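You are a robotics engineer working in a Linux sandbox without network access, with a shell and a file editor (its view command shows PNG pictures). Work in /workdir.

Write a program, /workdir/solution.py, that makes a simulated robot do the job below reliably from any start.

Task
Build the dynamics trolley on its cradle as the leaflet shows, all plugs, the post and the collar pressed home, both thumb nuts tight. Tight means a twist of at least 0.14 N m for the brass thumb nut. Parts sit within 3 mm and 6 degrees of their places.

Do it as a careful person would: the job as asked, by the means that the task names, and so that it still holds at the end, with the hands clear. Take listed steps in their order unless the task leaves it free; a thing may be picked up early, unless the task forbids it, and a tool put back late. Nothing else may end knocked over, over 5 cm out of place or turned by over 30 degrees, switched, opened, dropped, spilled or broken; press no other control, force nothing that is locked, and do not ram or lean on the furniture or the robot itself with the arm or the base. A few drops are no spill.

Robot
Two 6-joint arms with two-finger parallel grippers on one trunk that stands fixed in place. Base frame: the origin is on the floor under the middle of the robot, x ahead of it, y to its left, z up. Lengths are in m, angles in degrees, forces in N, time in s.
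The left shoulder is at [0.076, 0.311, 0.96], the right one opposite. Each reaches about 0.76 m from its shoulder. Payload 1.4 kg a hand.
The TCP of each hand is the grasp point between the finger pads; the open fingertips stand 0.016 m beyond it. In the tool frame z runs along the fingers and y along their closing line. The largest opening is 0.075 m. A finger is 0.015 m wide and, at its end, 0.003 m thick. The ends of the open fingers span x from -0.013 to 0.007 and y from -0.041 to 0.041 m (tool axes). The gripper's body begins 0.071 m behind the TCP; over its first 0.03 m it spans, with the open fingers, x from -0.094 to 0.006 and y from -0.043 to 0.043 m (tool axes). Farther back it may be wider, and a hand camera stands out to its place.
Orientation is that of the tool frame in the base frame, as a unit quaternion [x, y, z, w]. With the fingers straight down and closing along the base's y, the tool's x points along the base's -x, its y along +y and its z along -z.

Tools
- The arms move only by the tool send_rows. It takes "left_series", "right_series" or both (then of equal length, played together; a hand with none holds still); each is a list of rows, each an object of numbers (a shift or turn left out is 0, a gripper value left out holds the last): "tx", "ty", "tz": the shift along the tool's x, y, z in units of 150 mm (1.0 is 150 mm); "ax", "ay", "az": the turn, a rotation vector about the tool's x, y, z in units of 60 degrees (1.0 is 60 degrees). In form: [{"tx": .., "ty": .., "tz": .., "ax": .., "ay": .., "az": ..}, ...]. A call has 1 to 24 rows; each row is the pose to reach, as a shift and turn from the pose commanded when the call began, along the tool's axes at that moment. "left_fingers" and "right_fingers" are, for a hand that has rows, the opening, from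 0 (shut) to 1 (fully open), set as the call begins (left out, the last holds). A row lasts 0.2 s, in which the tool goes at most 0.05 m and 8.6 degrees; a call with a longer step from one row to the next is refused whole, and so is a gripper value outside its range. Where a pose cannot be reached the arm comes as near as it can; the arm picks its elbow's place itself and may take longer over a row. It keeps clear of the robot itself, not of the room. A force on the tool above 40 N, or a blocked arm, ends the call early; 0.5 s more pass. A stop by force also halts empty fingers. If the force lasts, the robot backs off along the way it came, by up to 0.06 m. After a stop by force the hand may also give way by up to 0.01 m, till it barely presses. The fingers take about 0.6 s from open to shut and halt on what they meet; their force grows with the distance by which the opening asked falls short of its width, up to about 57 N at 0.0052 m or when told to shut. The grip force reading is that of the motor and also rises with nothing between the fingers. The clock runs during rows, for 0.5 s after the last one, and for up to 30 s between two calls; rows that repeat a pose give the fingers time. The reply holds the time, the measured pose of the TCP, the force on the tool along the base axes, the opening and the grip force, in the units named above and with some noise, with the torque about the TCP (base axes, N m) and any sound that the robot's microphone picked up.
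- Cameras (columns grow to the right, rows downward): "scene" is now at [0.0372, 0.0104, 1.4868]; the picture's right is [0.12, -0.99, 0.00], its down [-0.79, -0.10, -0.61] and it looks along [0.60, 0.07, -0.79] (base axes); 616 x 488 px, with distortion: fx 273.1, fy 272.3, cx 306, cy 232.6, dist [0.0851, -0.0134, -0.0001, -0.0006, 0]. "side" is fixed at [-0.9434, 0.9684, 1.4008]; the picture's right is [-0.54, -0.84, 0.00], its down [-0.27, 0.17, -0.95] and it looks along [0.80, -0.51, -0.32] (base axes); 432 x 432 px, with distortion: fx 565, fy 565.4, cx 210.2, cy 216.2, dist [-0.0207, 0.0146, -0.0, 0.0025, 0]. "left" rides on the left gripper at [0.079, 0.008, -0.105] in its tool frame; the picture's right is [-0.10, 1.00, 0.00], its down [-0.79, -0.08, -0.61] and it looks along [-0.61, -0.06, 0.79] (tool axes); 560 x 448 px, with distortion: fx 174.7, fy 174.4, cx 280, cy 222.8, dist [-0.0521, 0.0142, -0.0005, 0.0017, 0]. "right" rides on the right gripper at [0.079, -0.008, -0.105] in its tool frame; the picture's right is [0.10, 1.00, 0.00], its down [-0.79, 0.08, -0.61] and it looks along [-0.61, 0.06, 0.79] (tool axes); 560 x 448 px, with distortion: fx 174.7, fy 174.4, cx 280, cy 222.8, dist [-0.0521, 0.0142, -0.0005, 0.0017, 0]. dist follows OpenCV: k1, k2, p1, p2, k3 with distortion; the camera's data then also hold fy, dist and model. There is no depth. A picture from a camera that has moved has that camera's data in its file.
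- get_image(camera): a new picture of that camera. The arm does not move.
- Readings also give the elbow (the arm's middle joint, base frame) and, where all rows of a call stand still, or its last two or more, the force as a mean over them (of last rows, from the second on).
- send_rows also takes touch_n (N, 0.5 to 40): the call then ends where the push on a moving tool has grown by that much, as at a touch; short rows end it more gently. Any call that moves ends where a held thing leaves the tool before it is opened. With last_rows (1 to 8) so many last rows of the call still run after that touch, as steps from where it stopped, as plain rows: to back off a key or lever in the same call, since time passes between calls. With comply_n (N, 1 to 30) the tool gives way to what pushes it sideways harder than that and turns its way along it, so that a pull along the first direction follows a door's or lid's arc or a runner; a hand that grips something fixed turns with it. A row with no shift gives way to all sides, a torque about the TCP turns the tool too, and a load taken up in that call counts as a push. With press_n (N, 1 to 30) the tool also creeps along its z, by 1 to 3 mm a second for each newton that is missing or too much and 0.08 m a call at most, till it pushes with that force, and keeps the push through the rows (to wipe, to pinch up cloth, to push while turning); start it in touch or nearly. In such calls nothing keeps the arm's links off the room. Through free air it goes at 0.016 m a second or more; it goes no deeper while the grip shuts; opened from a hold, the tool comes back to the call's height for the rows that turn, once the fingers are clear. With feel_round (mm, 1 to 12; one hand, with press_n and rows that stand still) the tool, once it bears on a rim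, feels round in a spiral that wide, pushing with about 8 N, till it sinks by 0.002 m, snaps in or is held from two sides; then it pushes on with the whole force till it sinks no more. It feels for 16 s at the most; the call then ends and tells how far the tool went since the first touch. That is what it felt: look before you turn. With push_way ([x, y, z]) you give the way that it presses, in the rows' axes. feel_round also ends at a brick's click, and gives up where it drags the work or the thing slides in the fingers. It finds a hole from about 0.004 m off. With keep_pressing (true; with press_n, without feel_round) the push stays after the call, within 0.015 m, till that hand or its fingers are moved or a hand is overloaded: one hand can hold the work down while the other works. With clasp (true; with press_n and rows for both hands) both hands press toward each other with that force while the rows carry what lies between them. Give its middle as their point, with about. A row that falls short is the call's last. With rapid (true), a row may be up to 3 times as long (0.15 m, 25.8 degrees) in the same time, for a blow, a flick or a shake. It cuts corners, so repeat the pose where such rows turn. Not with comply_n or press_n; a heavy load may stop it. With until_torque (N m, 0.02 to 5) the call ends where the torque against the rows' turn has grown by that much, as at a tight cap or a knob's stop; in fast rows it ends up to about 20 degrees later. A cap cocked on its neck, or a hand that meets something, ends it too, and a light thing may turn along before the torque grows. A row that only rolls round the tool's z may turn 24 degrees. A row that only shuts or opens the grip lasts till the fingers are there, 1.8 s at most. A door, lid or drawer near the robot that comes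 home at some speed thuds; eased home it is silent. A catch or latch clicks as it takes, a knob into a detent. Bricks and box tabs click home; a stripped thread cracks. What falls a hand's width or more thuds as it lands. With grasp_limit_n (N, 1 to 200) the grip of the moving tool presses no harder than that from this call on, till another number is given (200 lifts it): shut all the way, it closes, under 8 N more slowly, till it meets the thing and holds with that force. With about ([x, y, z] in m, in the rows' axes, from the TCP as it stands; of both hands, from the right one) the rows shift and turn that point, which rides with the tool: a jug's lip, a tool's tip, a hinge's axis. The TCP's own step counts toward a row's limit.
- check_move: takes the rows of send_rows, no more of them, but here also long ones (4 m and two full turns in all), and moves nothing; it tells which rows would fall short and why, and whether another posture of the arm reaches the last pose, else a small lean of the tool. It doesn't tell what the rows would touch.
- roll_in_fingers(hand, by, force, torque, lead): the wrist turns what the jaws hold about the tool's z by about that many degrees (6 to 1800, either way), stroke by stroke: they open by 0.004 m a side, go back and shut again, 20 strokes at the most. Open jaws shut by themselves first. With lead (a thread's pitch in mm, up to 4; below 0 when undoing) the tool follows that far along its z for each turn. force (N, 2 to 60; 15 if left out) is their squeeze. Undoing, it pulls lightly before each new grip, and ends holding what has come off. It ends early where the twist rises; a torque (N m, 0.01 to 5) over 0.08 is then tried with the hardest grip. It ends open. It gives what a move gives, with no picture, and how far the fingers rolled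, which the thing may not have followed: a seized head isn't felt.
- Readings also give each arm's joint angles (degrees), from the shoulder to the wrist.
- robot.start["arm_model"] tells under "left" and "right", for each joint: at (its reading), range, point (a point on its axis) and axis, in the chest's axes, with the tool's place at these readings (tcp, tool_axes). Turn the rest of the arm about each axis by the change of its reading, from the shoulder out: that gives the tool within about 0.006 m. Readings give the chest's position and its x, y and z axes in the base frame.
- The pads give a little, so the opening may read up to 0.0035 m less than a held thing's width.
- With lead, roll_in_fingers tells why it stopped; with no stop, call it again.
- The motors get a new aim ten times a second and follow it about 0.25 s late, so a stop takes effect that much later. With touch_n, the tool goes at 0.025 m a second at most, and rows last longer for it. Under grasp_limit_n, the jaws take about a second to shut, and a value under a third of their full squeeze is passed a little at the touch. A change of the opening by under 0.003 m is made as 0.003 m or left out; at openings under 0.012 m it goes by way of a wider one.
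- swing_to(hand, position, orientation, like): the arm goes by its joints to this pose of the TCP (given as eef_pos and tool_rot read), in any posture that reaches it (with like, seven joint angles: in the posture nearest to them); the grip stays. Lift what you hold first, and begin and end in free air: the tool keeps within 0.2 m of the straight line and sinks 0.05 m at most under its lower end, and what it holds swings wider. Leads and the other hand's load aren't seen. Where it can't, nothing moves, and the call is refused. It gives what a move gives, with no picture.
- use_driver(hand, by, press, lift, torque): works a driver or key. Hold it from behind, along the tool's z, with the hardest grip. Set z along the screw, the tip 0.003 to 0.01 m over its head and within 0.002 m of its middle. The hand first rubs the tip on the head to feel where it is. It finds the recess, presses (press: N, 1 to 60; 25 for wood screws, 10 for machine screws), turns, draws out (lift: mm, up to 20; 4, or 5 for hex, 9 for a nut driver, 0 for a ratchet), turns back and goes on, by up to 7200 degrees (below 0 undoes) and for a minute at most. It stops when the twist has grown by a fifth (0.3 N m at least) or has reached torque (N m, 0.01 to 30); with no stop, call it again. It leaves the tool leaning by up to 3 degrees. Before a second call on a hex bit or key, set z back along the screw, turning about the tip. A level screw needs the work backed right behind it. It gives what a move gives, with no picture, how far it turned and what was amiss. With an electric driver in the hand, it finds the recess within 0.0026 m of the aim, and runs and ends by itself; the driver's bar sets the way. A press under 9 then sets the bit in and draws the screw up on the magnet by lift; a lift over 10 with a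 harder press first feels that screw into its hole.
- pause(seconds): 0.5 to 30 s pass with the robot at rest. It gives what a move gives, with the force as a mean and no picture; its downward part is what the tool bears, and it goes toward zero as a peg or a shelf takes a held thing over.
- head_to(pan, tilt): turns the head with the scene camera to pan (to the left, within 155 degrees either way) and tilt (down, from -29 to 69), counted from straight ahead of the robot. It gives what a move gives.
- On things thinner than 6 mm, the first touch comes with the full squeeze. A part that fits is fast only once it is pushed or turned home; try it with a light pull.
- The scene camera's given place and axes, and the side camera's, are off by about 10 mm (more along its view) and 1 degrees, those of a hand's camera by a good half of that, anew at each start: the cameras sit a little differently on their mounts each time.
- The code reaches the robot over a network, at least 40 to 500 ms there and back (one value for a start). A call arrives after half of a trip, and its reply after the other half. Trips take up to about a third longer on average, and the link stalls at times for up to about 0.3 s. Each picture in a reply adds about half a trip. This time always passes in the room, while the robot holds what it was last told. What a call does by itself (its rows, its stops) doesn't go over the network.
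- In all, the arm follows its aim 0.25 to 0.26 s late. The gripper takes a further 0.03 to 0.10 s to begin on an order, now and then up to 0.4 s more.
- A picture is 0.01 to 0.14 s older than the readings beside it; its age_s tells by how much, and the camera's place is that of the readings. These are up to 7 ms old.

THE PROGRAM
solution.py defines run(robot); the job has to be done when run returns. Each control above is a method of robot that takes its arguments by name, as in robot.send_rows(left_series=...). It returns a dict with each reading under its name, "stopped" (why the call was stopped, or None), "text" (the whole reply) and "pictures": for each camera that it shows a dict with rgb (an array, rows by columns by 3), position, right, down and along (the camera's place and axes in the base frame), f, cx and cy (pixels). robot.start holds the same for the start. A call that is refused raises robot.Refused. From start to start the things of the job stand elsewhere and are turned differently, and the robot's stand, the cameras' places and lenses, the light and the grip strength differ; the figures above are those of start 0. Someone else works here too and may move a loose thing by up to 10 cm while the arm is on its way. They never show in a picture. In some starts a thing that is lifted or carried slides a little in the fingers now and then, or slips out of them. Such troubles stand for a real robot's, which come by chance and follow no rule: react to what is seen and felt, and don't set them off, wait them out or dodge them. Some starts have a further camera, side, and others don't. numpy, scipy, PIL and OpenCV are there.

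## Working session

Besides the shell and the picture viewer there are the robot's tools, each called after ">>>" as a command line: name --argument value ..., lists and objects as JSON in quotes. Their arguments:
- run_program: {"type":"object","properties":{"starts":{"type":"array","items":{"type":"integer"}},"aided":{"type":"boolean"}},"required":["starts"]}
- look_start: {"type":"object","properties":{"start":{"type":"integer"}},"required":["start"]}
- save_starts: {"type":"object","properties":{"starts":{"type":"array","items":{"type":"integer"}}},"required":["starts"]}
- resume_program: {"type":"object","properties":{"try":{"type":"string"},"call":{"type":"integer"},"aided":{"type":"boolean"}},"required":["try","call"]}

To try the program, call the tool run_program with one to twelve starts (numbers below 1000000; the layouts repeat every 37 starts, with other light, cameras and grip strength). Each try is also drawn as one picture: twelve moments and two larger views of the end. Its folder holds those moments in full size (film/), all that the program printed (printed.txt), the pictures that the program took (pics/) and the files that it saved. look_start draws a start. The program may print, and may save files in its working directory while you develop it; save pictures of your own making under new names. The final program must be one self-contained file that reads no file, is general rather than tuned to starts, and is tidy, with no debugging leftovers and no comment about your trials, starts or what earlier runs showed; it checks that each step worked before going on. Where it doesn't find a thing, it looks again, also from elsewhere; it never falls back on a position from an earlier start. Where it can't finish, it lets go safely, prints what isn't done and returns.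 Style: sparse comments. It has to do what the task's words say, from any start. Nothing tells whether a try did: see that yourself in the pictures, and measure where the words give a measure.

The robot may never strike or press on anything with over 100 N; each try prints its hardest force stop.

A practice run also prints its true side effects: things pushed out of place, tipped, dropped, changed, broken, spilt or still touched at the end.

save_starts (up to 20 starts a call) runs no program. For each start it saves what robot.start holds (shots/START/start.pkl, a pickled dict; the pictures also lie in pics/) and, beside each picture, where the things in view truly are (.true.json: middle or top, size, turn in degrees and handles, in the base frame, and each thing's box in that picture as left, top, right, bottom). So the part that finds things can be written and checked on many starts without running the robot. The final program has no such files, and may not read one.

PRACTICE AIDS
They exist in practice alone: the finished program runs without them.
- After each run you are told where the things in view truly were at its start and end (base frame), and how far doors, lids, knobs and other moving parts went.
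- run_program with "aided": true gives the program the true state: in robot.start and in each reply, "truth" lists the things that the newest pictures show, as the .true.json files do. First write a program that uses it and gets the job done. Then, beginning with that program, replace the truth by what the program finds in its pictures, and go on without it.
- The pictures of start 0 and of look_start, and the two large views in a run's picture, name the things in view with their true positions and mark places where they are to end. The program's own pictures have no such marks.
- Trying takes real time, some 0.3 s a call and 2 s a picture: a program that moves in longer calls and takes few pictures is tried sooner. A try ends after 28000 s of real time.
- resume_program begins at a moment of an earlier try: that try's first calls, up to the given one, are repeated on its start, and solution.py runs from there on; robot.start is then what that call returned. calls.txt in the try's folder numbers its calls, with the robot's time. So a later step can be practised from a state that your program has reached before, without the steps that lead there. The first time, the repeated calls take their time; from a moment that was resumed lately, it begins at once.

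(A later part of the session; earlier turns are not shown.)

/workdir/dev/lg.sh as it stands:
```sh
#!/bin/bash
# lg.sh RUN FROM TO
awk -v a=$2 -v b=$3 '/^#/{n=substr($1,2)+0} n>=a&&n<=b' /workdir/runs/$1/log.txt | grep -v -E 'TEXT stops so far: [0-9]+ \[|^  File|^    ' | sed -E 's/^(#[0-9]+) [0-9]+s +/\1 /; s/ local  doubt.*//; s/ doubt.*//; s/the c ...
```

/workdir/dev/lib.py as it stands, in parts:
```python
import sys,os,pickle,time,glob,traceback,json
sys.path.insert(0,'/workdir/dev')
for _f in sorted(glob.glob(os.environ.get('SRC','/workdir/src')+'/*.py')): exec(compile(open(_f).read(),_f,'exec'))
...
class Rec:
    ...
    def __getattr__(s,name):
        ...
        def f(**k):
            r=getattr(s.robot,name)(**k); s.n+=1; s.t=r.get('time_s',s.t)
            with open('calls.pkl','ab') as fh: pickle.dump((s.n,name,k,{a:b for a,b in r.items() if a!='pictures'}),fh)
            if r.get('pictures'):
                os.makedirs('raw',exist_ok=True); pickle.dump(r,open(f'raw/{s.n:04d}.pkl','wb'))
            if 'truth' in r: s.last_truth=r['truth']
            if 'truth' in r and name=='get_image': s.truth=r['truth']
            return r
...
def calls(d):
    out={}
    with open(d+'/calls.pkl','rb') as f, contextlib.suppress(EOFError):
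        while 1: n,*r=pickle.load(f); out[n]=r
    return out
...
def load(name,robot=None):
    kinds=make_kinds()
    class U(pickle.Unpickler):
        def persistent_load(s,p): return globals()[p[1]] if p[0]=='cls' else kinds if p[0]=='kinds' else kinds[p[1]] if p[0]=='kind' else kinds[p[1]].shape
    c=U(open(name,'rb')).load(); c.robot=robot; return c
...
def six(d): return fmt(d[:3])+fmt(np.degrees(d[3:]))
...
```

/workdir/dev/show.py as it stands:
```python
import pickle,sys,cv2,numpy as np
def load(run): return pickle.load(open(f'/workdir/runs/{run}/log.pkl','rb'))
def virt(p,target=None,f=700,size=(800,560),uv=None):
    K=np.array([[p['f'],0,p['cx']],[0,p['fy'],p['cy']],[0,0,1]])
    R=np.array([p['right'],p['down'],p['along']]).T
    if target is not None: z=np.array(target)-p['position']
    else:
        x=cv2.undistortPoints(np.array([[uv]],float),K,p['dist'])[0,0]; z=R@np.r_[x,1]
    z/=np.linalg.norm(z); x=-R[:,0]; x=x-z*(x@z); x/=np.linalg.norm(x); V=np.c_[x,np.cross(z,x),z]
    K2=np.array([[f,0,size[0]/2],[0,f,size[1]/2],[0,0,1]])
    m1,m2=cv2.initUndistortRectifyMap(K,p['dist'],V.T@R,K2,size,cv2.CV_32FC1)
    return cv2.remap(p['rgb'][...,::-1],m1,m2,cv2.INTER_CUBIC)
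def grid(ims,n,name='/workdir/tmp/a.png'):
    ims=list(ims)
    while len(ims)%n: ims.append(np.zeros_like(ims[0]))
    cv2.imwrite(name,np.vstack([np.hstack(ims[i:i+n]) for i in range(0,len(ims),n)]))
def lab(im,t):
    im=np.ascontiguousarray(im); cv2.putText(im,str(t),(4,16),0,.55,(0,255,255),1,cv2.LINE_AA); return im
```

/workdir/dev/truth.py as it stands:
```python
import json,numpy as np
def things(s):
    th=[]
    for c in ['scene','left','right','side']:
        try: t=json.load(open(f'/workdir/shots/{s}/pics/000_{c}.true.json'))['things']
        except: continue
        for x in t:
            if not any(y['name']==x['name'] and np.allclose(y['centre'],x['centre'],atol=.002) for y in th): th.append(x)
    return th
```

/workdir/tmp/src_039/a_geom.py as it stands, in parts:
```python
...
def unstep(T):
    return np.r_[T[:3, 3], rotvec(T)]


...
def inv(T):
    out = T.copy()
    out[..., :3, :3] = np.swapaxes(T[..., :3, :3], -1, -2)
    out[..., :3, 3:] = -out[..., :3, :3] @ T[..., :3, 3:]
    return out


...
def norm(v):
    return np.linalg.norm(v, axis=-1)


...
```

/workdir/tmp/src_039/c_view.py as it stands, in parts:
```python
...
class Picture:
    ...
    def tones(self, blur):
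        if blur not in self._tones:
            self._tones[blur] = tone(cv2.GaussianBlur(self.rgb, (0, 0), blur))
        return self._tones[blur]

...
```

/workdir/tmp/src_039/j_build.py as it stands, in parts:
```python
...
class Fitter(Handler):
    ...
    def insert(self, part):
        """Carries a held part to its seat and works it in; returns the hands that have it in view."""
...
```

```bash
cd /workdir && for f in runs/03[6-9]_*/log.txt; do echo -n "$(basename $(dirname $f)) "; awk '/PLAN post/{p=1} p&&/closed/{c=$0; sub(/.*closed/,"",c); printf "%s | ", c} p&&/locate/{l=$0; sub(/.*locate/,"",l); sub(/T\?.*/,"",l); printf "%s | ", l; n++; if(n>=2) exit}' $f; echo; done | cut -c1-230
```

```text
036_start148  10.9/11.2 [0.3 -1.8 0.2][-0.2 -0.8 -0.4] |  rl 0.54 moved [0.4 -0.1 -0.4][0.6 0.5 0.6]  |  rl 0.48 moved [-0.1 -0.0 0.1][0.2 0.4 -0.2]  | 
036_start149  10.6/11.2 [1.0 0.3 0.4][0.2 0.3 -0.0] |  rl 0.47 moved [-0.6 0.1 -0.5][-0.6 0.7 -0.5]  |  rl 0.44 moved [0.0 -0.1 -0.3][-0.4 0.1 -0.4]  | 
036_start151 
036_start153  10.8/11.2 [0.6 -0.0 -0.2][0.5 0.3 -0.2] |  rl 0.43 moved [-0.3 1.2 0.2][0.7 0.3 0.5]  |  rl 0.34 moved [-0.1 -0.2 0.3][-1.2 -0.4 -1.1]  | 
036_start155  10.8/11.2 [0.5 0.0 -1.2][0.3 -0.0 -0.1] |  rl 0.57 moved [0.7 -0.1 0.8][-0.5 4.7 -0.9]  |  rl 0.53 moved [-0.3 0.0 1.6][-0.5 -3.0 0.2]  | 
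036_start156  10.8/11.2 [-0.7 -0.8 -0.1][0.3 -0.0 -0.2] |  rl 0.10 moved [-0.7 3.8 0.6][1.7 0.7 0.1]  |  rl 0.12 moved [0.0 0.0 0.2][-0.2 0.2 -0.1]  | 
036_start159  11.2/11.2 [1.1 0.1 -0.4][0.5 0.0 0.1] |  rl 0.42 moved [-0.0 -0.2 0.1][-0.8 -0.1 -0.3]  |  rl 0.45 moved [0.1 -0.1 -0.2][-0.5 -0.1 0.1]  | 
036_start164  10.8/11.2 [-0.3 -1.2 -0.4][-0.1 -0.1 0.1] |  rl 0.62 moved [-0.2 -0.0 0.7][0.3 0.8 -0.6]  |  rl 0.44 moved [-0.2 -0.4 -1.0][-0.4 0.5 0.0]  | 
037_start188 
037_start189  10.6/11.2 [-0.3 -1.0 -0.4][-0.3 -0.4 0.2] |  rl 0.47 moved [-0.4 0.2 -0.1][0.3 0.5 0.1]  |  rl 0.38 moved [-0.1 -0.1 -0.0][-0.4 0.3 0.1]  | 
037_start195  10.6/11.2 [0.6 -1.3 -0.9][-0.0 -0.4 0.1] |  rl 0.20 moved [-0.3 0.1 0.7][0.8 -0.9 -0.1]  |  rl 0.30 moved [0.1 0.0 -0.1][-0.1 0.6 -0.2]  | 
037_start197  10.8/11.2 [-0.2 -0.6 -0.3][0.2 -0.5 -0.2] |  rl 0.20 moved [-0.7 1.8 -0.7][5.8 1.7 0.5]  |  rl 0.30 moved [0.7 -2.0 0.9][-5.4 -1.9 0.6]  | 
037_start202  10.9/11.2 [0.3 -0.9 -0.5][0.0 -0.4 -0.0] |  rl 0.23 moved [-1.4 2.7 0.5][-0.3 -0.4 0.4]  |  rl 0.08 moved [0.0 0.0 0.0][0.0 0.0 0.0]  | 
037_start203  10.9/11.2 [0.8 -1.4 0.2][0.2 0.2 0.2] |  rl 0.33 moved [-0.1 -0.2 0.2][0.6 -1.0 0.3]  |  rl 0.41 moved [-0.0 0.0 -0.1][0.1 -0.0 -0.1]  | 
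037_start205  10.8/11.2 [-0.5 -0.7 -0.1][-0.2 -0.3 -0.1] |  rl 0.60 moved [-0.6 -0.8 0.4][1.6 0.1 1.0]  |  rl 0.51 moved [-0.1 -0.1 0.1][0.8 -0.2 -0.6]  | 
037_start208  10.5/11.2 [-1.0 0.8 2.1][0.1 -0.2 0.2] |  rl 0.14 moved [-2.8 1.0 -0.7][0.5 -0.5 0.2]  |  rl 0.39 moved [4.0 1.5 -1.4][-1.7 2.0 -0.3]  | 
037_start211  10.6/11.2 [-0.5 -0.5 0.4][0.3 -0.5 -0.0] |  rl 0.38 moved [-0.3 -0.2 0.8][-0.2 -0.8 0.1]  |  rl 0.18 moved [0.0 -0.0 -0.0][-0.4 0.0 -0.1]  | 
037_start216  10.9/11.2 [0.1 -0.4 -0.2][0.2 0.0 -0.3] |  rl 0.28 moved [-0.3 3.7 0.9][-0.5 -0.1 0.2]  |  rl 0.23 moved [-0.0 -0.2 -0.9][-0.2 -0.2 0.2]  | 
037_start219  10.8/11.2 [1.0 -1.3 -0.7][-0.0 -0.1 -0.2] |  rl 0.31 moved [-0.3 -0.2 0.1][1.3 -0.5 -0.3]  |  rl 0.42 moved [-0.1 0.2 -0.1][0.7 -0.2 -0.7]  | 
037_start220  10.9/11.2 [0.5 -1.0 -0.4][0.1 -0.2 -0.0] |  rl 0.54 moved [-0.1 -0.3 0.7][-0.0 0.6 0.7]  |  rl 0.48 moved [-0.1 -0.1 -0.4][0.4 -0.0 0.2]  | 
038_start208 
039_start225  10.9/11.2 [0.9 -0.7 -0.3][0.2 0.1 -0.2] |  rl 0.20 moved [0.0 -0.4 -0.1][0.9 0.5 0.1]  |  rl 0.25 moved [-0.1 -0.0 0.2][-0.1 0.3 -0.3]  | 
039_start235  10.6/11.2 [-2.8 -1.4 1.3][0.1 -0.8 -0.1] |  rl 0.37 moved [0.1 -0.3 3.9][-1.7 0.2 -0.2]  |  rl 0.28 moved [0.0 -0.0 -0.0][-0.6 0.5 0.1]  | 
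039_start241  10.6/11.2 [0.8 -0.4 0.1][0.2 0.0 0.0] |  rl 0.36 moved [-0.6 -0.2 0.4][1.0 0.9 -0.4]  |  rl 0.35 moved [-0.1 -0.1 -0.4][0.3 -0.1 -0.0]  | 
039_start242  11.0/11.2 [-0.5 -1.4 -0.6][-0.4 -0.2 0.2] |  rl 0.51 moved [-0.6 -0.4 0.5][1.2 -0.2 -0.1]  |  rl 0.32 moved [-0.0 -0.0 -0.1][-0.5 0.1 -0.2]  | 
039_start244  10.9/11.2 [1.1 -1.6 0.2][0.3 -0.3 -0.2] |  rl 0.19 moved [-0.6 -1.6 1.5][-2.6 -0.2 -0.0]  |  rl 0.14 moved [-0.0 0.0 0.0][0.0 0.0 0.0]  | 
039_start246 
039_start247  10.7/11.2 [1.0 -0.8 0.6][0.1 -0.1 -0.1] |  rl 0.34 moved [-0.3 -0.5 0.7][-0.6 0.5 0.0]  |  rl 0.23 moved [0.1 -0.4 0.4][-0.1 -0.2 -0.1]  | 
039_start249  10.4/11.2 [1.3 -0.1 0.1][-0.2 0.1 0.3] |  rl 0.45 moved [-0.6 0.2 -0.9][-0.8 1.4 -0.1]  |  rl 0.35 moved [-0.2 0.2 0.1][0.4 0.3 0.1]  | 
039_start250  10.7/11.2 [0.3 0.2 0.2][0.5 -0.0 -0.3] |  rl 0.35 moved [-0.1 0.2 1.3][0.5 -1.5 0.5]  |  rl 0.37 moved [-0.0 -0.1 -0.0][-0.2 0.8 0.5]  | 
039_start251  10.8/11.2 [-0.2 -0.1 -0.0][0.2 0.1 -0.2] |  rl 0.59 moved [-0.3 0.3 0.2][1.3 0.6 0.1]  |  rl 0.57 moved [-0.0 0.1 -0.0][-0.3 0.2 -0.2]  | 
039_start254 
039_start258  10.5/11.2 [-1.3 0.3 -0.8][0.1 -1.0 -0.1] |  rl 0.30 moved [-0.2 -0.6 -0.3][0.5 -0.0 0.2]  |  rl 0.23 moved [-0.0 -0.1 0.0][0.4 0.1 0.4]  | 
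```

```bash
cd /workdir && grep -h -H -E "TROUBLE" runs/0{27,28,33,36,37,39}_*/log.txt | sed -E 's/runs\/([^/]*)\/log.txt:/\1 /; s/ [0-9]+s / /; s/TROUBLE Trouble//; s/ [a-z_]+[0-9]+<.*//' | cut -c1-120 | awk '{k=$1; $2=""; if($0!=last) print; last=$0}' | head -150
```

```text
027_start0  the tow eye does not go in
027_start1  TROUBLE ValueError cannot convert float NaN to integer
027_start14  TROUBLE LinAlgError SVD did not converge
027_start16  the ballast does not go in
027_start16  the left arm is held up
027_start16  the left arm cannot reach
027_start2  the ballast cannot be set in with this grip
027_start2  the right arm is held up
027_start2  the left arm cannot reach
027_start2  the left fingers do not get to the nut
027_start2  the left arm is held up
027_start21  the left arm cannot reach
027_start21  TROUBLE LinAlgError SVD did not converge
027_start21  the left arm cannot reach
027_start21  the keeper cannot be set in with this grip
027_start21  the right fingers do not get to the keeper
027_start21  the right arm stopped: stopped in row 6 (right hand): the held thing left the tool; the commanded pose
027_start21  the buffer does not go in
027_start21  the right arm is held up
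027_start21  the right arm stopped: stopped in row 2 (right hand): the arm was blocked; the commanded pose is now
027_start23  the tow eye does not go in
027_start23  the left arm cannot reach
027_start23  the nut cannot be set in with this grip
027_start23  the right arm cannot reach
027_start23  the nut cannot be set in with this grip
027_start26  the left arm has no free way
027_start30  the left fingers missed the wheel set
027_start30  the wheel set does not go in
027_start30  the ballast cannot be set in with this grip
027_start30  the left arm is held up
027_start30  the right arm fell short
027_start33  the left arm has no free way
027_start33  the left arm cannot reach
027_start33  the right fingers missed the nut
027_start33  the right arm fell short
027_start33  TROUBLE LinAlgError SVD did not converge
027_start33  the right arm cannot reach
027_start6  the ballast cannot be set in with this grip
027_start6  the left fingers missed the ballast
027_start6  the left fingers do not get to the keeper
027_start6  the nut is not home
027_start6  the left arm stopped: stopped in row 5 (left hand): the held thing left the tool; the commanded pose is
027_start6  the nut was not found
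027_start9  the hands cannot meet at the keeper
027_start9  the right arm cannot reach
027_start9  the tow eye cannot be set in with this grip
027_start9  the post does not go in
027_start9  the right fingers missed the post
027_start9  the left fingers missed the post
028_start38  the right arm stopped: stopped in row 7 (right hand): the held thing left the tool; the commanded pos
028_start38  the red mass is not where it was
028_start39  the brass mass is not where it was
028_start41  the buffer does not go in
028_start41  the card does not go in
028_start42  the ballast does not go in
028_start42  the keeper does not go in
028_start42  the right fingers missed the nut
028_start42  the collar does not go in
028_start42  the left fingers do not get to the card
028_start44  the ballast does not go in
028_start44  the keeper does not go in
028_start44  the right fingers do not get to the keeper
028_start44  the tow eye does not go in
028_start44  the collar does not go in
028_start44  the card does not go in
028_start46  the left arm stopped: stopped in row 5 (left hand): the held thing left the tool; the commanded pose i
028_start46  the keeper has come out of its seat
028_start46  the keeper is not home
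028_start46  the deck does not go in
028_start54  the post does not go in
028_start57  the ballast is not home
028_start57  the left fingers do not get to the tow eye
028_start57  the left fingers missed the tow eye
028_start57  the brass mass does not go in
028_start57  the brass mass cannot be set in with this grip
028_start57  the right arm stopped: stopped in row 6 (right hand): the held thing left the tool; the commanded pos
028_start57  the red mass is not where it was
028_start57  the clip has come out of its seat
028_start63  the card does not go in
028_start63  no hand gets at the card
028_start67  the left fingers missed the nut
028_start67  the right arm is held up
028_start67  the right fingers do not get to the card
028_start67  the card does not show in the fingers
028_start67  the right arm has no free way
028_start67  the left fingers do not get to the card
028_start67  no hand gets at the card
028_start70  the hands cannot meet at the wheel set
028_start70  the wheel set is not home
028_start70  the tow eye is not home
033_start113  the right fingers do not get to the card
033_start117  the left arm stopped: stopped in row 1 (left hand): the arm was blocked (hand on something outside);
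033_start120  the buffer is not home
033_start120  the clip does not go in
033_start120  the left fingers do not get to the clip
033_start125  the post is not home
033_start125  the left arm is held up
033_start125  the post has come out of its seat
033_start125  the post cannot be set in with this grip
033_start125  the left fingers missed the post
033_start126  the keeper cannot be set in with this grip
033_start126  the right arm stopped: stopped in row 5 (right hand): the held thing left the tool; the commanded pos
033_start126  the tow eye has come out of its seat
033_start126  the left arm stopped: stopped in row 22 (left hand): the held thing left the tool; the commanded pose
033_start126  the tow eye was not found
033_start126  no grip brings the tow eye to its place
033_start126  the tow eye was not found
033_start126  no grip brings the tow eye to its place
033_start132  the wheel set does not go in
033_start132  the collar is not where it was
033_start141  the left arm fell short
033_start141  the post has come out of its seat
033_start141  the left fingers do not get to the collar
033_start141  the left fingers do not get to the card
033_start144  the right fingers do not get to the keeper
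033_start144  the buffer cannot be set in with this grip
036_start148  the left arm stopped: stopped in row 6 (left hand): the held thing left the tool; the commanded pose
036_start148  the nut does not go in
036_start149  the right fingers missed the keeper
036_start149  the nut is not where it was
036_start151  the hands cannot meet at the keeper
036_start151  the tow eye has come out of its seat
036_start151  the tow eye is not home
036_start151  the tow eye is stuck
036_start151  TROUBLE ZeroDivisionError float division by zero
036_start153  the tow eye does not go in
036_start153  the right fingers do not get to the buffer
036_start153  the nut does not go in
036_start153  the nut is not where it was
036_start155  the left fingers missed the keeper
036_start155  the right fingers missed the nut
036_start156  the left arm fell short
036_start164  the hands cannot meet at the tow eye
036_start164  the tow eye is not home
037_start188  the left fingers missed the ballast
037_start188  the ballast is not where it was
037_start188  the left fingers missed the ballast
037_start205  the ballast is not home
037_start208  the right fingers do not get to the keeper
037_start208  the tow eye does not go in
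037_start208  the tow eye has come out of its seat
037_start208  the tow eye does not go in
037_start208  the nut does not go in
037_start216  the right arm stopped: stopped in row 7 (right hand): the held thing left the tool; the commanded pos
037_start220  the right arm stopped: stopped in row 2 (right hand): the force on the tool passed its limit at 81 N
037_start220  the right arm is held up
039_start225  the hands cannot meet at the keeper
039_start225  the right arm stopped: stopped in row 3 (right hand): the force on the tool passed its limit at 40 N
039_start235  the tow eye does not go in
039_start235  the post does not go in
```

```bash
cd /workdir && cat src/i_plan.py
```

```text
Grip = collections.namedtuple('Grip', 'hand pose width')
Grips = collections.namedtuple('Grips', 'poses widths costs plain overhangs')
PAD = np.array([(x, 0, z) for x in np.arange(-9.7, 5.6) for z in np.arange(-9.5, 16) if x > -4.5 - (16 - z)])
TIPS = np.array([(-4.7, 0, 16), (5.8, 0, 16)])
PLAY = 7.0


def make_grips(kind):
    """Tool poses in the part's frame with their widths and with costs that grow as the hold gets poorer.

    plain marks a thinned choice; overhangs tell how far beside a plug's pins the pads bear."""
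    grips = []
    for frame, half, axes in kind.holds:
        for k, degrees, flip in itertools.product(map('xyz'.index, axes), range(0, 360, 10), BOTH):
            closing = flip * np.eye(3)[k]
            ahead = turn(np.eye(3)[k], degrees)[:3, :3] @ np.eye(3)[k - 1]
            facing = np.eye(4)
            facing[:3, :3] = np.c_[np.cross(closing, ahead), closing, ahead]
            reach = np.abs(ahead) @ half
            depths = np.arange(min(reach + 2.5, 13), max(3 - reach, -13), -0.5)
            points = hand_points('left', 2 * half[k] + 4)
            points = points[(points[:, 2] > -25) | (np.arange(len(points)) % 5 == 0)]
            for aside in (1, -2, -5, 4) if len(depths) else ():
                tools = facing @ np.array([at(aside, 0, depth - 16) for depth in depths])
                deepest = bisect.bisect(tools, False, key=lambda T: kind.bulk.distance(apply(frame @ T, points), 3).min() > 1.2)
                for n, T in enumerate(tools[deepest::5 if reach < 9 else 7]):
                    pad = apply(T, PAD)
                    pad = pad[(np.abs(pad) <= np.maximum(half, 2.5)).all(1)]
                    if len(pad) >= 17 and kind.bulk.distance(apply(frame @ T, points), 3).min() > 1.2:
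                        middle = apply(frame, pad.mean(0))
                        lever = np.cross(middle - kind.shape.centre, frame[:3, k]) * (1, 1, 1 if kind.flips else 0.3)
                        cost = 70 / len(pad) + 0.025 * norm(lever) + 0.05 * abs(aside - 1)
                        plain = degrees % 30 == 0 and aside == 1 and n % 2 == 0
                        grips.append((frame @ T, 2 * half[k], cost, plain, norm(np.maximum(np.abs(middle[:2]) - kind.row, 0))))
    return Grips(*map(np.array, zip(*grips)))


def stand_off(part, grip, back=-EZ):
    """How far the hand has to back away from a grip, along a direction in its own frame, to be clear of the part."""
    points = hand_points(grip.hand.name, 0)
    return next((d for d in range(18, 75, 4) if part.shape.distance(apply(grip.pose, points + d * back), 4).min() >= 4), 75)


class Stand:
    """How well a hand, with each of some grips, gets at a part in a given pose."""

    def __init__(self, cell, hand, part, pose, grips, widths, lift, strain, rocked=False):
        self.cell, self.hand, self.part, self.widths = cell, hand, part, widths
        self.lifts = np.array([at(z=z) for z in np.arange(0, lift + 8, 8.0)])
        self.tools = pose @ part.kind.same @ grips[:, None]
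        room = np.minimum(hand.room(self.tools), hand.room(self.lifts[-1] @ self.tools))
        for x, y in itertools.product(BOTH, BOTH) if rocked and part.kind.corner.any() else ():
            room = np.minimum(room, hand.room(self.lifts[-1] @ pose @ part.kind.rocked(x, y) @ inv(pose) @ self.tools) + 3)
        lean = np.degrees(np.arccos(np.clip(-self.tools[..., 2, 2], -1, 1)))
        q = np.nan_to_num(np.degrees(hand.joints(self.tools)))
        # A leaning tool and a stretched arm both make the hand soft and clumsy.
        costs = strain * ((lean / 40) ** 2 + 0.006 * np.maximum(60 - q[..., 2], 0) ** 2) + np.abs(q[..., 5]) / 300
        costs += 0.12 * np.maximum(16 - room, 0) + np.maximum(5 - room, 0)
        self.costs, self.room = np.where((room > -2) & (lean < 82), costs, np.inf), room
        i, s = np.nonzero(self.costs < np.inf)
        if len(i):
            gaps = cell.gaps(self.tools[i, s], hand_points(hand.name, widths[i] + PLAY, False), 5, [part])
            self.costs[i, s] += np.where(gaps > 0, 0.1 * (5 - gaps), np.inf)
        self.checked = np.zeros(self.costs.shape, bool)

    def best(self, i):
        """The cost and the tool's pose for one grip, after a close check of the clearance."""
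        while True:
            s = self.costs[i].argmin()
            if self.checked[i, s] or self.costs[i, s] == np.inf:
                return self.costs[i, s], self.tools[i, s]
            points = hand_points(self.hand.name, self.widths[i] + PLAY)
            gap = self.cell.gaps(self.lifts @ self.tools[i, s], points, 5, [self.part]).min()
            self.costs[i, s] += 0.1 * (5 - gap) ** 2 + 6 * max(1.3 - gap, 0) if gap > 0 else np.inf
            self.checked[i, s] = True

    def choice(self, extra, count):
        """The best grips here, no two alike."""
        found = []
        for i in np.argsort(self.costs.min(1) + extra):
            if len(found) >= count or self.costs[i].min() == np.inf:
                break
            unlike = np.abs(self.tools[found, 0, :3] - self.tools[i, 0, :3]) * (25, 25, 25, 1)
            if (unlike.max((1, 2)) > 5.5).all() and self.best(i)[0] < np.inf:
                found.append(i)
        return found


class Planner(Finder):
    """Chooses the grips that bring a part to its seat, from hand to hand if need be."""

    HANDOVER = 3.0

    def plan(self, part, holding=None, whim=0.0):
        """Returns a cost and the grips in turn. holding is the grip in which the part already is; whim varies the choice."""
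        kind, seat = part.kind, part.carrier.pose @ part.place
        poses, widths, costs, plain, overhangs = kind.grips
        costs = costs + whim * self.belief.random.random(len(costs))
        if holding:
            poses, widths = np.r_[poses, [holding.pose]], np.r_[widths, holding.width]
            costs, plain, overhangs = np.r_[costs, 0], np.r_[plain, False], np.r_[overhangs, 0]
        strain = 1.5 if kind.pressed else 1.0
        seats = {h: Stand(self, h, part, seat, poses, widths, part.travel + 10, strain, True) for h in self.hands}
        for stand in seats.values():
            stand.costs += 0.12 * overhangs[:, None]
        queue, order, starts, best = [], itertools.count(), {}, (np.inf, None)
        if holding:
            best = seats[holding.hand].best(len(poses) - 1)[0], [holding]
            starts[holding.hand] = [(0.0, len(poses) - 1, holding)]
        for hand in () if holding else self.hands:
            pick = Stand(self, hand, part, part.pose, poses, widths, 24, 0.5)

            def start(i):
                cost, tool = pick.best(i)
                return cost + costs[i], i, Grip(hand, inv(part.pose) @ tool, widths[i])

            floor = pick.costs.min(1) + seats[hand].costs.min(1) + costs
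            for i in np.argsort(floor):
                if floor[i] < best[0] and start(i)[0] + seats[hand].best(i)[0] < best[0]:
                    best = start(i)[0] + seats[hand].best(i)[0], [start(i)[2]]
            if best[0] > self.HANDOVER + 2:
                starts[hand] = [start(i) for i in pick.choice(costs, 70)]
        if best[0] < self.HANDOVER + 2:
            return best
        ends = {h: seats[h].choice(costs - 0.12 * overhangs, 90) for h in self.hands}
        least = {h: min([seats[h].best(i)[0] + costs[i] for i in ends[h]], default=np.inf) for h in self.hands}
        rest = {h: self.HANDOVER + min(least[self.other(h)], least[h] + self.HANDOVER + 0.4) for h in self.hands}
        for hand, options in starts.items():
            for cost, i, grip in options:
                heapq.heappush(queue, (cost + rest[hand], next(order), cost, i, [grip], False))
        middle = np.flatnonzero(plain & (costs < 1.6))
        same = kind.same[::2] if kind.round else kind.same
        done = set()
        while queue and queue[0][0] < best[0]:
            _, _, cost, i, chain, last = heapq.heappop(queue)
            grip = chain[-1]
            if not last and ((grip.hand, i) in done or len(done) >= 150):
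                continue
            if len(chain) > 1 and (self.hands_gap(*chain[-2:]) < 2.5 or self.meeting(part, *chain[-2:]) is None):
                continue
            if last:
                return cost, chain
            done.add((grip.hand, i))
            taker = self.other(grip.hand)
            others = np.union1d(middle if len(chain) < 3 else [], ends[taker]).astype(int)
            tools = same @ poses[others, None]
            gaps = self.rough_gaps(grip, taker, tools, widths[others])
            for n, j in enumerate(others):
                for s in np.argsort(-gaps[n])[:3]:
                    if gaps[n, s] > 2.5:
                        total = cost + self.HANDOVER + costs[j] + 0.15 * (8 - gaps[n, s])
                        longer = chain + [Grip(taker, tools[n, s], widths[j])]
                        if j in ends[taker]:
                            whole = total + seats[taker].best(j)[0]
                            heapq.heappush(queue, (whole, next(order), whole, j, longer, True))
                        if len(chain) < 3:
                            heapq.heappush(queue, (total + rest[taker], next(order), total, j, longer, False))
        return best

    @staticmethod
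    def rough_gaps(grip, taker, tools, widths):
        """Distances between a hand that grips and the other hand at many poses."""
        gaps = np.full(tools.shape[:2], -1.0)
        n, s = np.nonzero(tools[..., :3, 2] @ grip.pose[:3, 2] < 0.6)
        shape = hand_shape(grip.hand.name, round(grip.width + PLAY / 2))
        for fine, stride in ((False, 1), (True, 7)):
            if len(n):
                points = hand_points(taker.name, widths[n] + PLAY / 2, fine)[:, ::stride]
                gaps[n, s] = shape.distance(apply(inv(grip.pose) @ tools[n, s], points), 8).min(1)
                n, s = n[gaps[n, s] > 2.5], s[gaps[n, s] > 2.5]
        return gaps

    @staticmethod
    def hands_gap(first, second):
        """The least distance between two hands on one part, as either opens and backs away."""
        backing, least = np.array([at(z=-z) for z in (0, 10, 22, 40)]), 8
        for one, two in ((first, second), (second, first)):
            points = apply(inv(one.pose) @ two.pose @ backing, hand_points(two.hand.name, two.width + PLAY))
            least = min(least, hand_shape(one.hand.name, round(one.width)).distance(points, 8).min())
            if least < 2.5:
                break
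        return least

    def meeting(self, part, giver, taker):
        """A pose of the part over the free table at which both hands hold it at ease, or None."""
        random = np.random.default_rng(1)
        poses = np.tile(np.eye(4), (2500, 1, 1))
        poses[:, :3, :3] = Rotation.random(len(poses), random).as_matrix()
        poses[:, :3, 3] = random.uniform((-170, -60, 130), (-100, 60, 260), (len(poses), 3)) + self.cradle.pose[:3, 3] * (1, 0.5, 1)
        room = np.minimum(giver.hand.room(poses @ giver.pose), taker.hand.room(poses @ taker.pose))
        good = np.flatnonzero(room > 10)
        poses, room = poses[good], room[good]
        for grip in (giver, taker) if len(good) else ():
            room = np.minimum(room, grip.hand.room(poses @ grip.pose @ at(z=-25 - stand_off(part, grip))))
        for k in np.argsort(0.05 * poses[:, 2, 3] - np.minimum(room, 28))[:25]:
            tools = [poses[k] @ grip.pose for grip in (giver, taker)]
            free = min(self.gaps(T, hand_points(grip.hand.name, 75), 25, [part]) for T, grip in zip(tools, (giver, taker)))
            joints = giver.hand.joints(tools[0]), taker.hand.joints(tools[1])
            if room[k] > 10 and free >= 25 and self.arms_gap(giver.hand, *joints, 30, links_only=True) >= 20:
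                return poses[k]
        return None
```

```bash
cd /workdir && cat src/c_view.py && bash dev/lg.sh 039_start246 425 470 | head -50; python3 - <<'E'
import sys; sys.path.insert(0,'dev')
from lib import *
for run in ('039_start246','039_start254','039_start235'):
    L=calls('runs/'+run)
    print(run,[(n,v[1].get('pan'),v[1].get('tilt')) if v[0]=='head_to' else n for n,v in L.items() if v[0]=='head_to' or v[1].get('camera')=='scene'][:24])
E
```

```text
def tone(rgb):
    """Log brightness and two log colour ratios; their differences ignore exposure and tint."""
    log = np.log(rgb + np.float32(14))
    return log @ np.array([[0.2, 0.9, -0.45], [0.25, -0.9, -0.45], [0.1, 0, 0.9]], np.float32)


def likeness(tones, colour):
    return np.exp(-0.5 * (((tones - tone(np.array(colour))) / (0.25, 0.16, 0.22)) ** 2).sum(-1))


def lookup(image, uv):
    flat = np.asarray(uv, np.float32).reshape(-1, 2)
    padded = np.zeros((len(flat) // 512 * 512 + 512, 2), np.float32)
    padded[:len(flat)] = flat
    out = cv2.remap(image, padded.reshape(-1, 512, 2), None, cv2.INTER_LINEAR, borderMode=cv2.BORDER_REPLICATE)
    return out.reshape(len(padded), -1)[:len(flat)].reshape(uv.shape[:-1] + (-1,))


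class Picture:
    def __init__(self, data):
        self.rgb = np.asarray(data['rgb'], np.float32)
        self.f = np.array([data['f'], data.get('fy', data['f'])])
        self.middle = np.array([data['cx'], data['cy']])
        self.dist = np.array(data.get('dist', np.zeros(5)), float)
        self.size = np.array(self.rgb.shape[1::-1])
        self.stated = at(*np.array(data['position']) * 1000)
        self.stated[:3, :3] = Rotation.from_matrix(np.c_[data['right'], data['down'], data['along']]).as_matrix()
        self._tones = {}

    def tones(self, blur):
        if blur not in self._tones:
            self._tones[blur] = tone(cv2.GaussianBlur(self.rgb, (0, 0), blur))
        return self._tones[blur]

    def project(self, points):
        """Pixels of points in the camera's frame."""
        z = np.maximum(points[..., 2], 1e-3)
        x, y = np.clip(points[..., 0] / z, -3, 3), np.clip(points[..., 1] / z, -3, 3)
        k1, k2, p1, p2, k3 = self.dist
        r2 = x * x + y * y
        s = np.minimum(r2, 5.0 if self.f[0] < 200 else 2.6)
        gain = 1 + s * (k1 + s * (k2 + s * k3))
        u = x * gain + 2 * p1 * x * y + p2 * (r2 + 2 * x * x)
        v = y * gain + 2 * p2 * x * y + p1 * (r2 + 2 * y * y)
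        return np.stack([u, v], -1) * self.f + self.middle

    def rays(self, uv):
        K = np.array([[self.f[0], 0, self.middle[0]], [0, self.f[1], self.middle[1]], [0, 0, 1]])
        xy = cv2.undistortPoints(np.asarray(uv, float).reshape(-1, 1, 2), K, self.dist)[:, 0]
        return unit(np.c_[xy, np.ones(len(xy))])

    def slopes(self, camera, points):
        """Pixels of world points, and their change with a shift of the points."""
        local = apply(inv(camera), points)
        uv = self.project(local)
        return uv, np.stack([self.project(local + 0.01 * e) - uv for e in camera[:3, :3]], -1) * 100

    def inside(self, uv, margin=3):
        return ((uv > margin) & (uv < self.size - 1 - margin)).all(-1)


class Outline:
    """The visible colour edges of some of the bodies, as a camera should show them."""

    def __init__(self, picture, camera, bodies, wanted, spacing=2.0, width=1.6):
        eye, back = camera[:3, 3], inv(camera)
        parts = []
        for b in wanted:
            shape, T = bodies[b]
            sight = shape.points - apply(inv(T), eye)
            facing = np.einsum('nkj,nj->nk', shape.faces, sight) < 0
            k = np.flatnonzero(np.where(shape.finish[shape.owner, 1] > 0, facing.any(1), facing[:, 0] != facing[:, 1]))
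            local = apply(back @ T, shape.points[k])
            seen = (local[:, 2] > 15) & picture.inside(picture.project(local))
            k, local = k[seen], local[seen]
            ahead = picture.project(local + 0.01 * shape.tangents[k] @ (back @ T)[:3, :3].T)
            run = np.cumsum(norm(ahead - picture.project(local)) * 100 * shape.length[k]) / spacing
            k = k[np.diff(np.floor(run), prepend=0) > 0]
            out = unit(np.cross(shape.tangents[k], sight[k]))
            out *= np.sign((out * shape.faces[k].sum(1)).sum(1))[:, None]
            R = T[:3, :3].T
            parts.append((np.full(len(k), b), shape.owner[k], *shape.finish[shape.owner[k]].T,
                          apply(T, shape.points[k]), shape.tangents[k] @ R, out @ R))
        body, owner, shiny, shade, points, tangents, out = map(np.concatenate, zip(*parts))
        uv, slope = picture.slopes(camera, points)
        along = unit(np.einsum('nij,nj->ni', slope, tangents))
        normal = np.c_[-along[:, 1], along[:, 0]]
        rate = np.einsum('ni,nij,nj->n', normal, slope, out)
        normal *= np.sign(rate)[:, None]
        offsets = np.array([-width, -0.4, 0.4, width])[:, None, None] / np.maximum(np.abs(rate), 0.05)[:, None]
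        hit, solid, colour = cast(eye, unit(points + offsets * out - eye).reshape(-1, 3), bodies)
        hit, solid, colour = hit.reshape(4, -1), solid.reshape(4, -1), colour.reshape(4, -1, 3)
        inner, outer = 0.4 * colour[0] + 0.6 * colour[1], 0.6 * colour[2] + 0.4 * colour[3]
        keep = (hit[1] == body) & (solid[1] == owner) & (colour[:, :, 0] >= 0).all(0)
        # At its rim a shiny piece shows what lies behind it, dimmed.
        mirrors = shiny > 0
        inner[mirrors] = 0.78 * outer[mirrors]
        keep &= np.where(mirrors, outer.mean(1) > 90, norm(tone(np.abs(colour[2])) - tone(np.abs(colour[1]))) + shade > 0.17)
        self.picture = picture
        self.body, self.points, self.shade = body[keep], points[keep], shade[keep].astype(np.float32)
        self.uv, self.slope, self.normal = uv[keep], slope[keep], normal[keep]
        self.inner, self.outer = inner[keep], outer[keep]
        self.contrast = tone(self.outer.astype(np.float32)) - tone(self.inner.astype(np.float32))

    def motion(self):
        """How each edge point's pixel follows a twist of its body about the world's origin."""
        return np.concatenate([self.slope, np.cross(self.points[:, None], self.slope)], 2)

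    def contrasts(self, uv, blur, reach, pick=slice(None)):
        """The contrasts that the picture has at uv, and the nearest ones that the edges could have."""
        tones, shift = self.picture.tones(blur), self.normal[pick] * reach
        found = lookup(tones, uv + shift) - lookup(tones, uv - shift)
        wanted = np.broadcast_to(self.contrast[pick], found.shape).copy()
        wanted[..., 0] += np.clip(found[..., 0] - wanted[..., 0], -self.shade[pick], self.shade[pick])
        return found, wanted

    def match(self, uv=None, blur=0.7, reach=1.5, pick=slice(None)):
        """Per edge point, from 1 where the picture has the expected contrast down to -1."""
        found, wanted = self.contrasts(self.uv[pick] if uv is None else uv, blur, reach, pick)
        squares = np.einsum('...i,...i->...', found, found) + np.einsum('...i,...i->...', wanted, wanted)
        return 2 * np.einsum('...i,...i->...', found, wanted) / (squares + 0.004 + 0.04 * self.shade[pick])

    def measure(self, uv, reach):
        """How far each edge lies from uv along its normal, in pixels, and a weight for that."""
        s = np.arange(-reach - 1.0, reach + 1.01, 0.5)
        side = np.c_[self.normal[:, 1], -self.normal[:, 0]][:, None] * 0.7
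        line = uv[:, None] + s[:, None] * self.normal[:, None]
        rgb = sum(lookup(self.picture.rgb, line + k * side) for k in (-1, 0, 1)) / 3
        darker = self.contrasts(uv, 0.7, reach + 0.5)[1][:, :1] - self.contrast[:, :1]
        inner = (self.inner + 14) * np.exp(-darker / 0.55) - 14
        change, grey = self.outer - inner, unit(self.outer + inner)
        way = change - 0.6 * grey * (change * grey).sum(1, keepdims=True)
        profile = np.einsum('nsc,nc->ns', rgb, way / ((way * change).sum(1, keepdims=True) + 1))
        rise = profile[:, 2:] - profile[:, :-2]
        mid = rise[:, 1:-1]
        peak = (mid >= rise[:, :-2]) & (mid >= rise[:, 2:])
        k = np.argmax(peak * np.minimum(mid, 0.6) * np.exp(-0.5 * (s[2:-2] / reach) ** 2), 1)
        n = np.arange(len(k))
        a, b, c = rise[n, k], rise[n, k + 1], rise[n, k + 2]
        offset = s[k + 2] + 0.25 * np.clip((a - c) / np.minimum(a - 2 * b + c, -1e-6), -1, 1)
        weight = peak[n, k] * np.clip(b / 0.2, 0, 1) * np.clip(b * norm(change) / 14, 0, 1)
        return offset, weight * np.clip(self.match(uv + offset[:, None] * self.normal) * 2, 0, 1)
#426 look l cradle 0.69
#427 look r cradle 0.56
#427 locate lr 0.66 moved [-1.0 0.6 -0.8][0.7 -0.2 0.1] T? 
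#427 REVIEW deck 0.66 [0.4 1.1 -0.3]1 T?
#429 DONE 7 deck cpu 76
#429 PLAN nut 2.4 [('r', 21, 10)] 2s
#431 look r board 0.85 nut 0.00
#431 TROUBLE Trouble the nut is not where it was approach1839<grasp1842<pick_up2492<bring2523<fit2597<act2746
Fitting the nut, attempt 1: the nut is not where it was.
#436 look r board 0.62 nut 0.00
#438 look r board 0.78 nut 0.00
#447 TROUBLE Trouble the nut was not found search1521<refind1536<bring2520<fit2597<act2746
Fitting the nut, attempt 2: the nut was not found.
#457 TROUBLE Trouble the nut was not found search1521<refind1536<bring2520<fit2597<act2746
Fitting the nut, attempt 3: the nut was not found.
#467 TROUBLE Trouble the nut was not found search1521<refind1536<bring2520<fit2597<act2746
Fitting the nut, attempt 4: the nut was not found.
039_start246 [(5, 0, 52), 6, (127, 0, 52), 128, (205, 0, 52), 206, (440, 0, 52), 441, (442, 20, 48), 443, (444, -20, 48), 445, (446, 0, 62), 447, (450, 0, 52), 451, (452, 20, 48), 453, (454, -20, 48), 455, (456, 0, 62), 457, (460, 0, 52), 461]
039_start254 [(5, 0, 52), 6, (376, 0, 52), 377]
039_start235 [(5, 0, 52), 6, (1647, 0, 52), 1648, (1662, 20, 48), 1663, (1664, -20, 48), 1665, (1666, 0, 62), 1667, (1675, 0, 52), 1676, (1691, 20, 48), 1692, (1698, -20, 48), 1699, (1700, 0, 62), 1701, (1704, 0, 52), 1705, (1721, 20, 48), 1722, (1723, -20, 48), 1724]
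```

```bash
cd /workdir/tmp && cat > df.py <<'E'
import sys; sys.path.insert(0,'/workdir/dev')
from lib import *
ims=[]
for run,a,b in (('039_start246',6,441),('039_start235',6,1648)):
    P=[Picture(pickle.load(open(f'/workdir/runs/{run}/raw/{n:04d}.pkl','rb'))['pictures']['scene']) for n in (a,b)]
    print(six(unstep(inv(P[0].stated)@P[1].stated)))
    d=P[1].tones(0.7)-P[0].tones(0.7); d-=np.median(d.reshape(-1,3),0); print(np.median(np.abs(d).reshape(-1,3),0))
    m=norm(d)
    y0,y1,x0,x1=130,330,120,500
    for im in (P[0].rgb[...,::-1],P[1].rgb[...,::-1],np.repeat(np.clip(m*600,0,255)[...,None],3,2)):
        ims.append(cv2.resize(np.clip(im[y0:y1,x0:x1],0,255).astype(np.uint8),None,fx=2.1,fy=2.1,interpolation=cv2.INTER_CUBIC))
grid([ims[k] for k in (0,3,1,4,2,5)],2)
E
python3 df.py
```

```text
[0.0 0.0 0.0][0.0 0.0 0.0]
[0. 0. 0.]
[0.0 0.0 0.0][0.0 0.0 0.0]
[0. 0. 0.]
```

View /workdir/tmp/a.png

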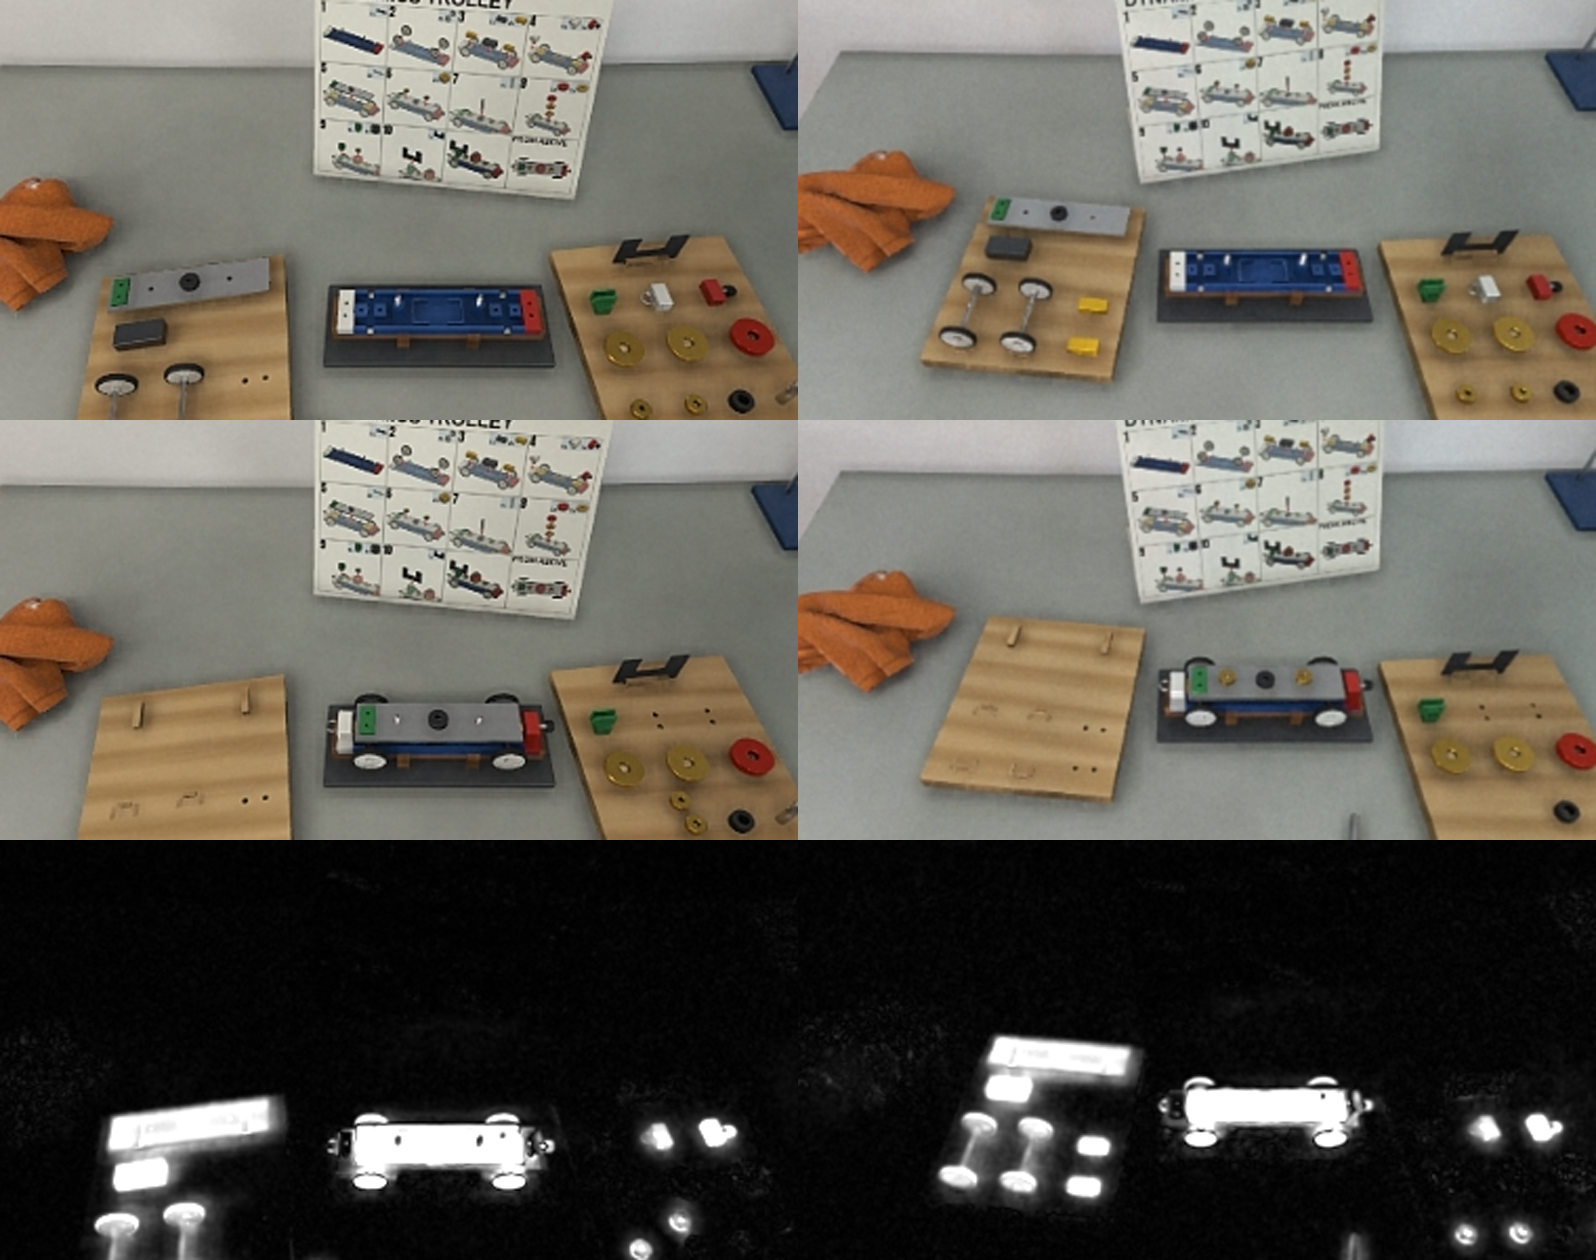

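```bash
cd /workdir/tmp && cat > df2.py <<'E'
import sys; sys.path.insert(0,'/workdir/dev')
from lib import *
ims=[]
for run,ns in (('039_start246',(441,443,447)),('039_start235',(1648,1665,1667))):
    for n in ns:
        P=Picture(pickle.load(open(f'/workdir/runs/{run}/raw/{n:04d}.pkl','rb'))['pictures']['scene'])
        ims.append(cv2.resize(np.clip(P.rgb[...,::-1],0,255).astype(np.uint8),None,fx=.85,fy=.85,interpolation=cv2.INTER_AREA))
grid(ims,3)
E
python3 df2.py; cd ..; bash dev/lg.sh 039_start235 1560 1730 | grep -v -E 'ready|sunk|swept|ENTER|settle' | head -70
```

```text
#1560 locate rl 0.28 moved [-0.7 -1.2 8.8][3.3 -3.1 0] T? 
#1566 gauge inf [-8.4 -1.0 -0.2]1 T? F[2 1 10]
#1580 gauge inf [-4.9 -6.6 0]2 T? F[2 0 9]
#1597 gauge inf [-3.2 -5.2 -0.1]1 T? F[2 0 11]
#1613 gauge inf [-4.8 -1.5 -0.1]1 T? F[3 0 12]
#1615 TROUBLE Trouble the post does not go in insert2108<bring2531<fit2597<act2746
Fitting the post, attempt 2: the post does not go in.
#1628 look r cradle 0.58 post 0.42
#1630 look r cradle 0.68 post 0.00
#1630 pins post kept
#1630 PLAN post 1.2 [('r', 11, 19)] 1s
#1632 look r cradle 0.68 post 0.00
#1634 look r cradle 0.64 post 0.00
#1641 closed 0.0/11.2 [-1.2 0.8 0.3][0.1 -1.0 0.4]
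#1641 TROUBLE Trouble the right fingers missed the post shut1802<close_on1825<close_on2783<grasp1842<pick_up2492<bring2523<fit2597<act2746
Fitting the post, attempt 3: the right fingers missed the post.
#1650 look r cradle 0.47
#1652 look r cradle 9.00
#1652 pins post kept
#1652 inspect post [785.0 -149.0 758.0] 0.00 [796.6 -164.8 745.5][-58.6 -69.2 -20.8]
#1654 look r cradle 0.39
#1656 look r cradle 0.55
#1656 pins post kept
#1656 inspect post [776.0 -188.0 758.0] 0.00 [787.6 -203.8 745.5][-58.6 -69.2 -20.8]
#1658 look r cradle 0.28
#1660 look r cradle 0.52
#1660 pins post kept
#1660 inspect post [803.0 -251.0 758.0] 0.00 [814.6 -266.8 745.5][-58.6 -69.2 -20.8]
#1669 look l cradle 9.00
#1671 look l cradle 9.00
#1671 pins post kept
#1671 inspect post [257.0 694.0 758.0] 0.00 [290.3 710.0 745.8][-16.2 -89.6 26.2]
#1671 TROUBLE Trouble the post was not found search1521<refind1536<bring2520<fit2597<act2746
Fitting the post, attempt 4: the post was not found.
#1678 look r cradle 0.45
#1680 look r cradle 9.00
#1680 pins post kept
#1680 inspect post [785.0 -149.0 758.0] 0.00 [796.6 -164.8 745.5][-58.6 -69.2 -20.8]
#1682 look r cradle 0.19
#1684 look r cradle 0.55
#1684 pins post kept
#1684 inspect post [776.0 -188.0 758.0] 0.00 [787.6 -203.8 745.5][-58.6 -69.2 -20.8]
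#1686 look l cradle 9.00
#1688 look l cradle 9.00
#1688 pins post kept
#1688 inspect post [254.0 694.0 758.0] 0.00 [292.1 710.0 745.9][-16.2 -89.6 26.2]
#1694 look r cradle 0.28
#1696 look r cradle 0.37
#1696 pins post kept
#1696 inspect post [806.0 -254.0 758.0] 0.00 [817.6 -269.8 745.5][-58.6 -69.2 -20.8]
#1701 TROUBLE Trouble the post was not found search1521<refind1536<bring2520<fit2597<act2746
Fitting the post, attempt 5: the post was not found.
#1707 look r cradle 0.34
#1709 look r cradle 9.00
#1709 pins post kept
#1709 inspect post [788.0 -149.0 758.0] 0.00 [799.6 -164.8 745.5][-58.6 -69.2 -20.8]
#1711 look r cradle 0.38
#1714 look r cradle 0.57
#1714 pins post kept
#1714 inspect post [779.0 -191.0 758.0] 0.00 [790.6 -206.8 745.5][-58.6 -69.2 -20.8]
#1717 look r cradle 0.30
#1719 look r cradle 0.37
#1719 pins post kept
#1719 inspect post [806.0 -254.0 758.0] 0.00 [817.6 -269.8 745.5][-58.6 -69.2 -20.8]
#1728 look l cradle 9.00
#1730 look l cradle 9.00
#1730 pins post kept
#1730 inspect post [257.0 694.0 758.0] 0.00 [287.8 714.8 746.6][-8.4 -91.4 34.0]
#1730 TROUBLE Trouble the post was not found search1521<refind1536<bring2520<fit2597<act2746
Fitting the post, attempt 6: the post was not found.
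```

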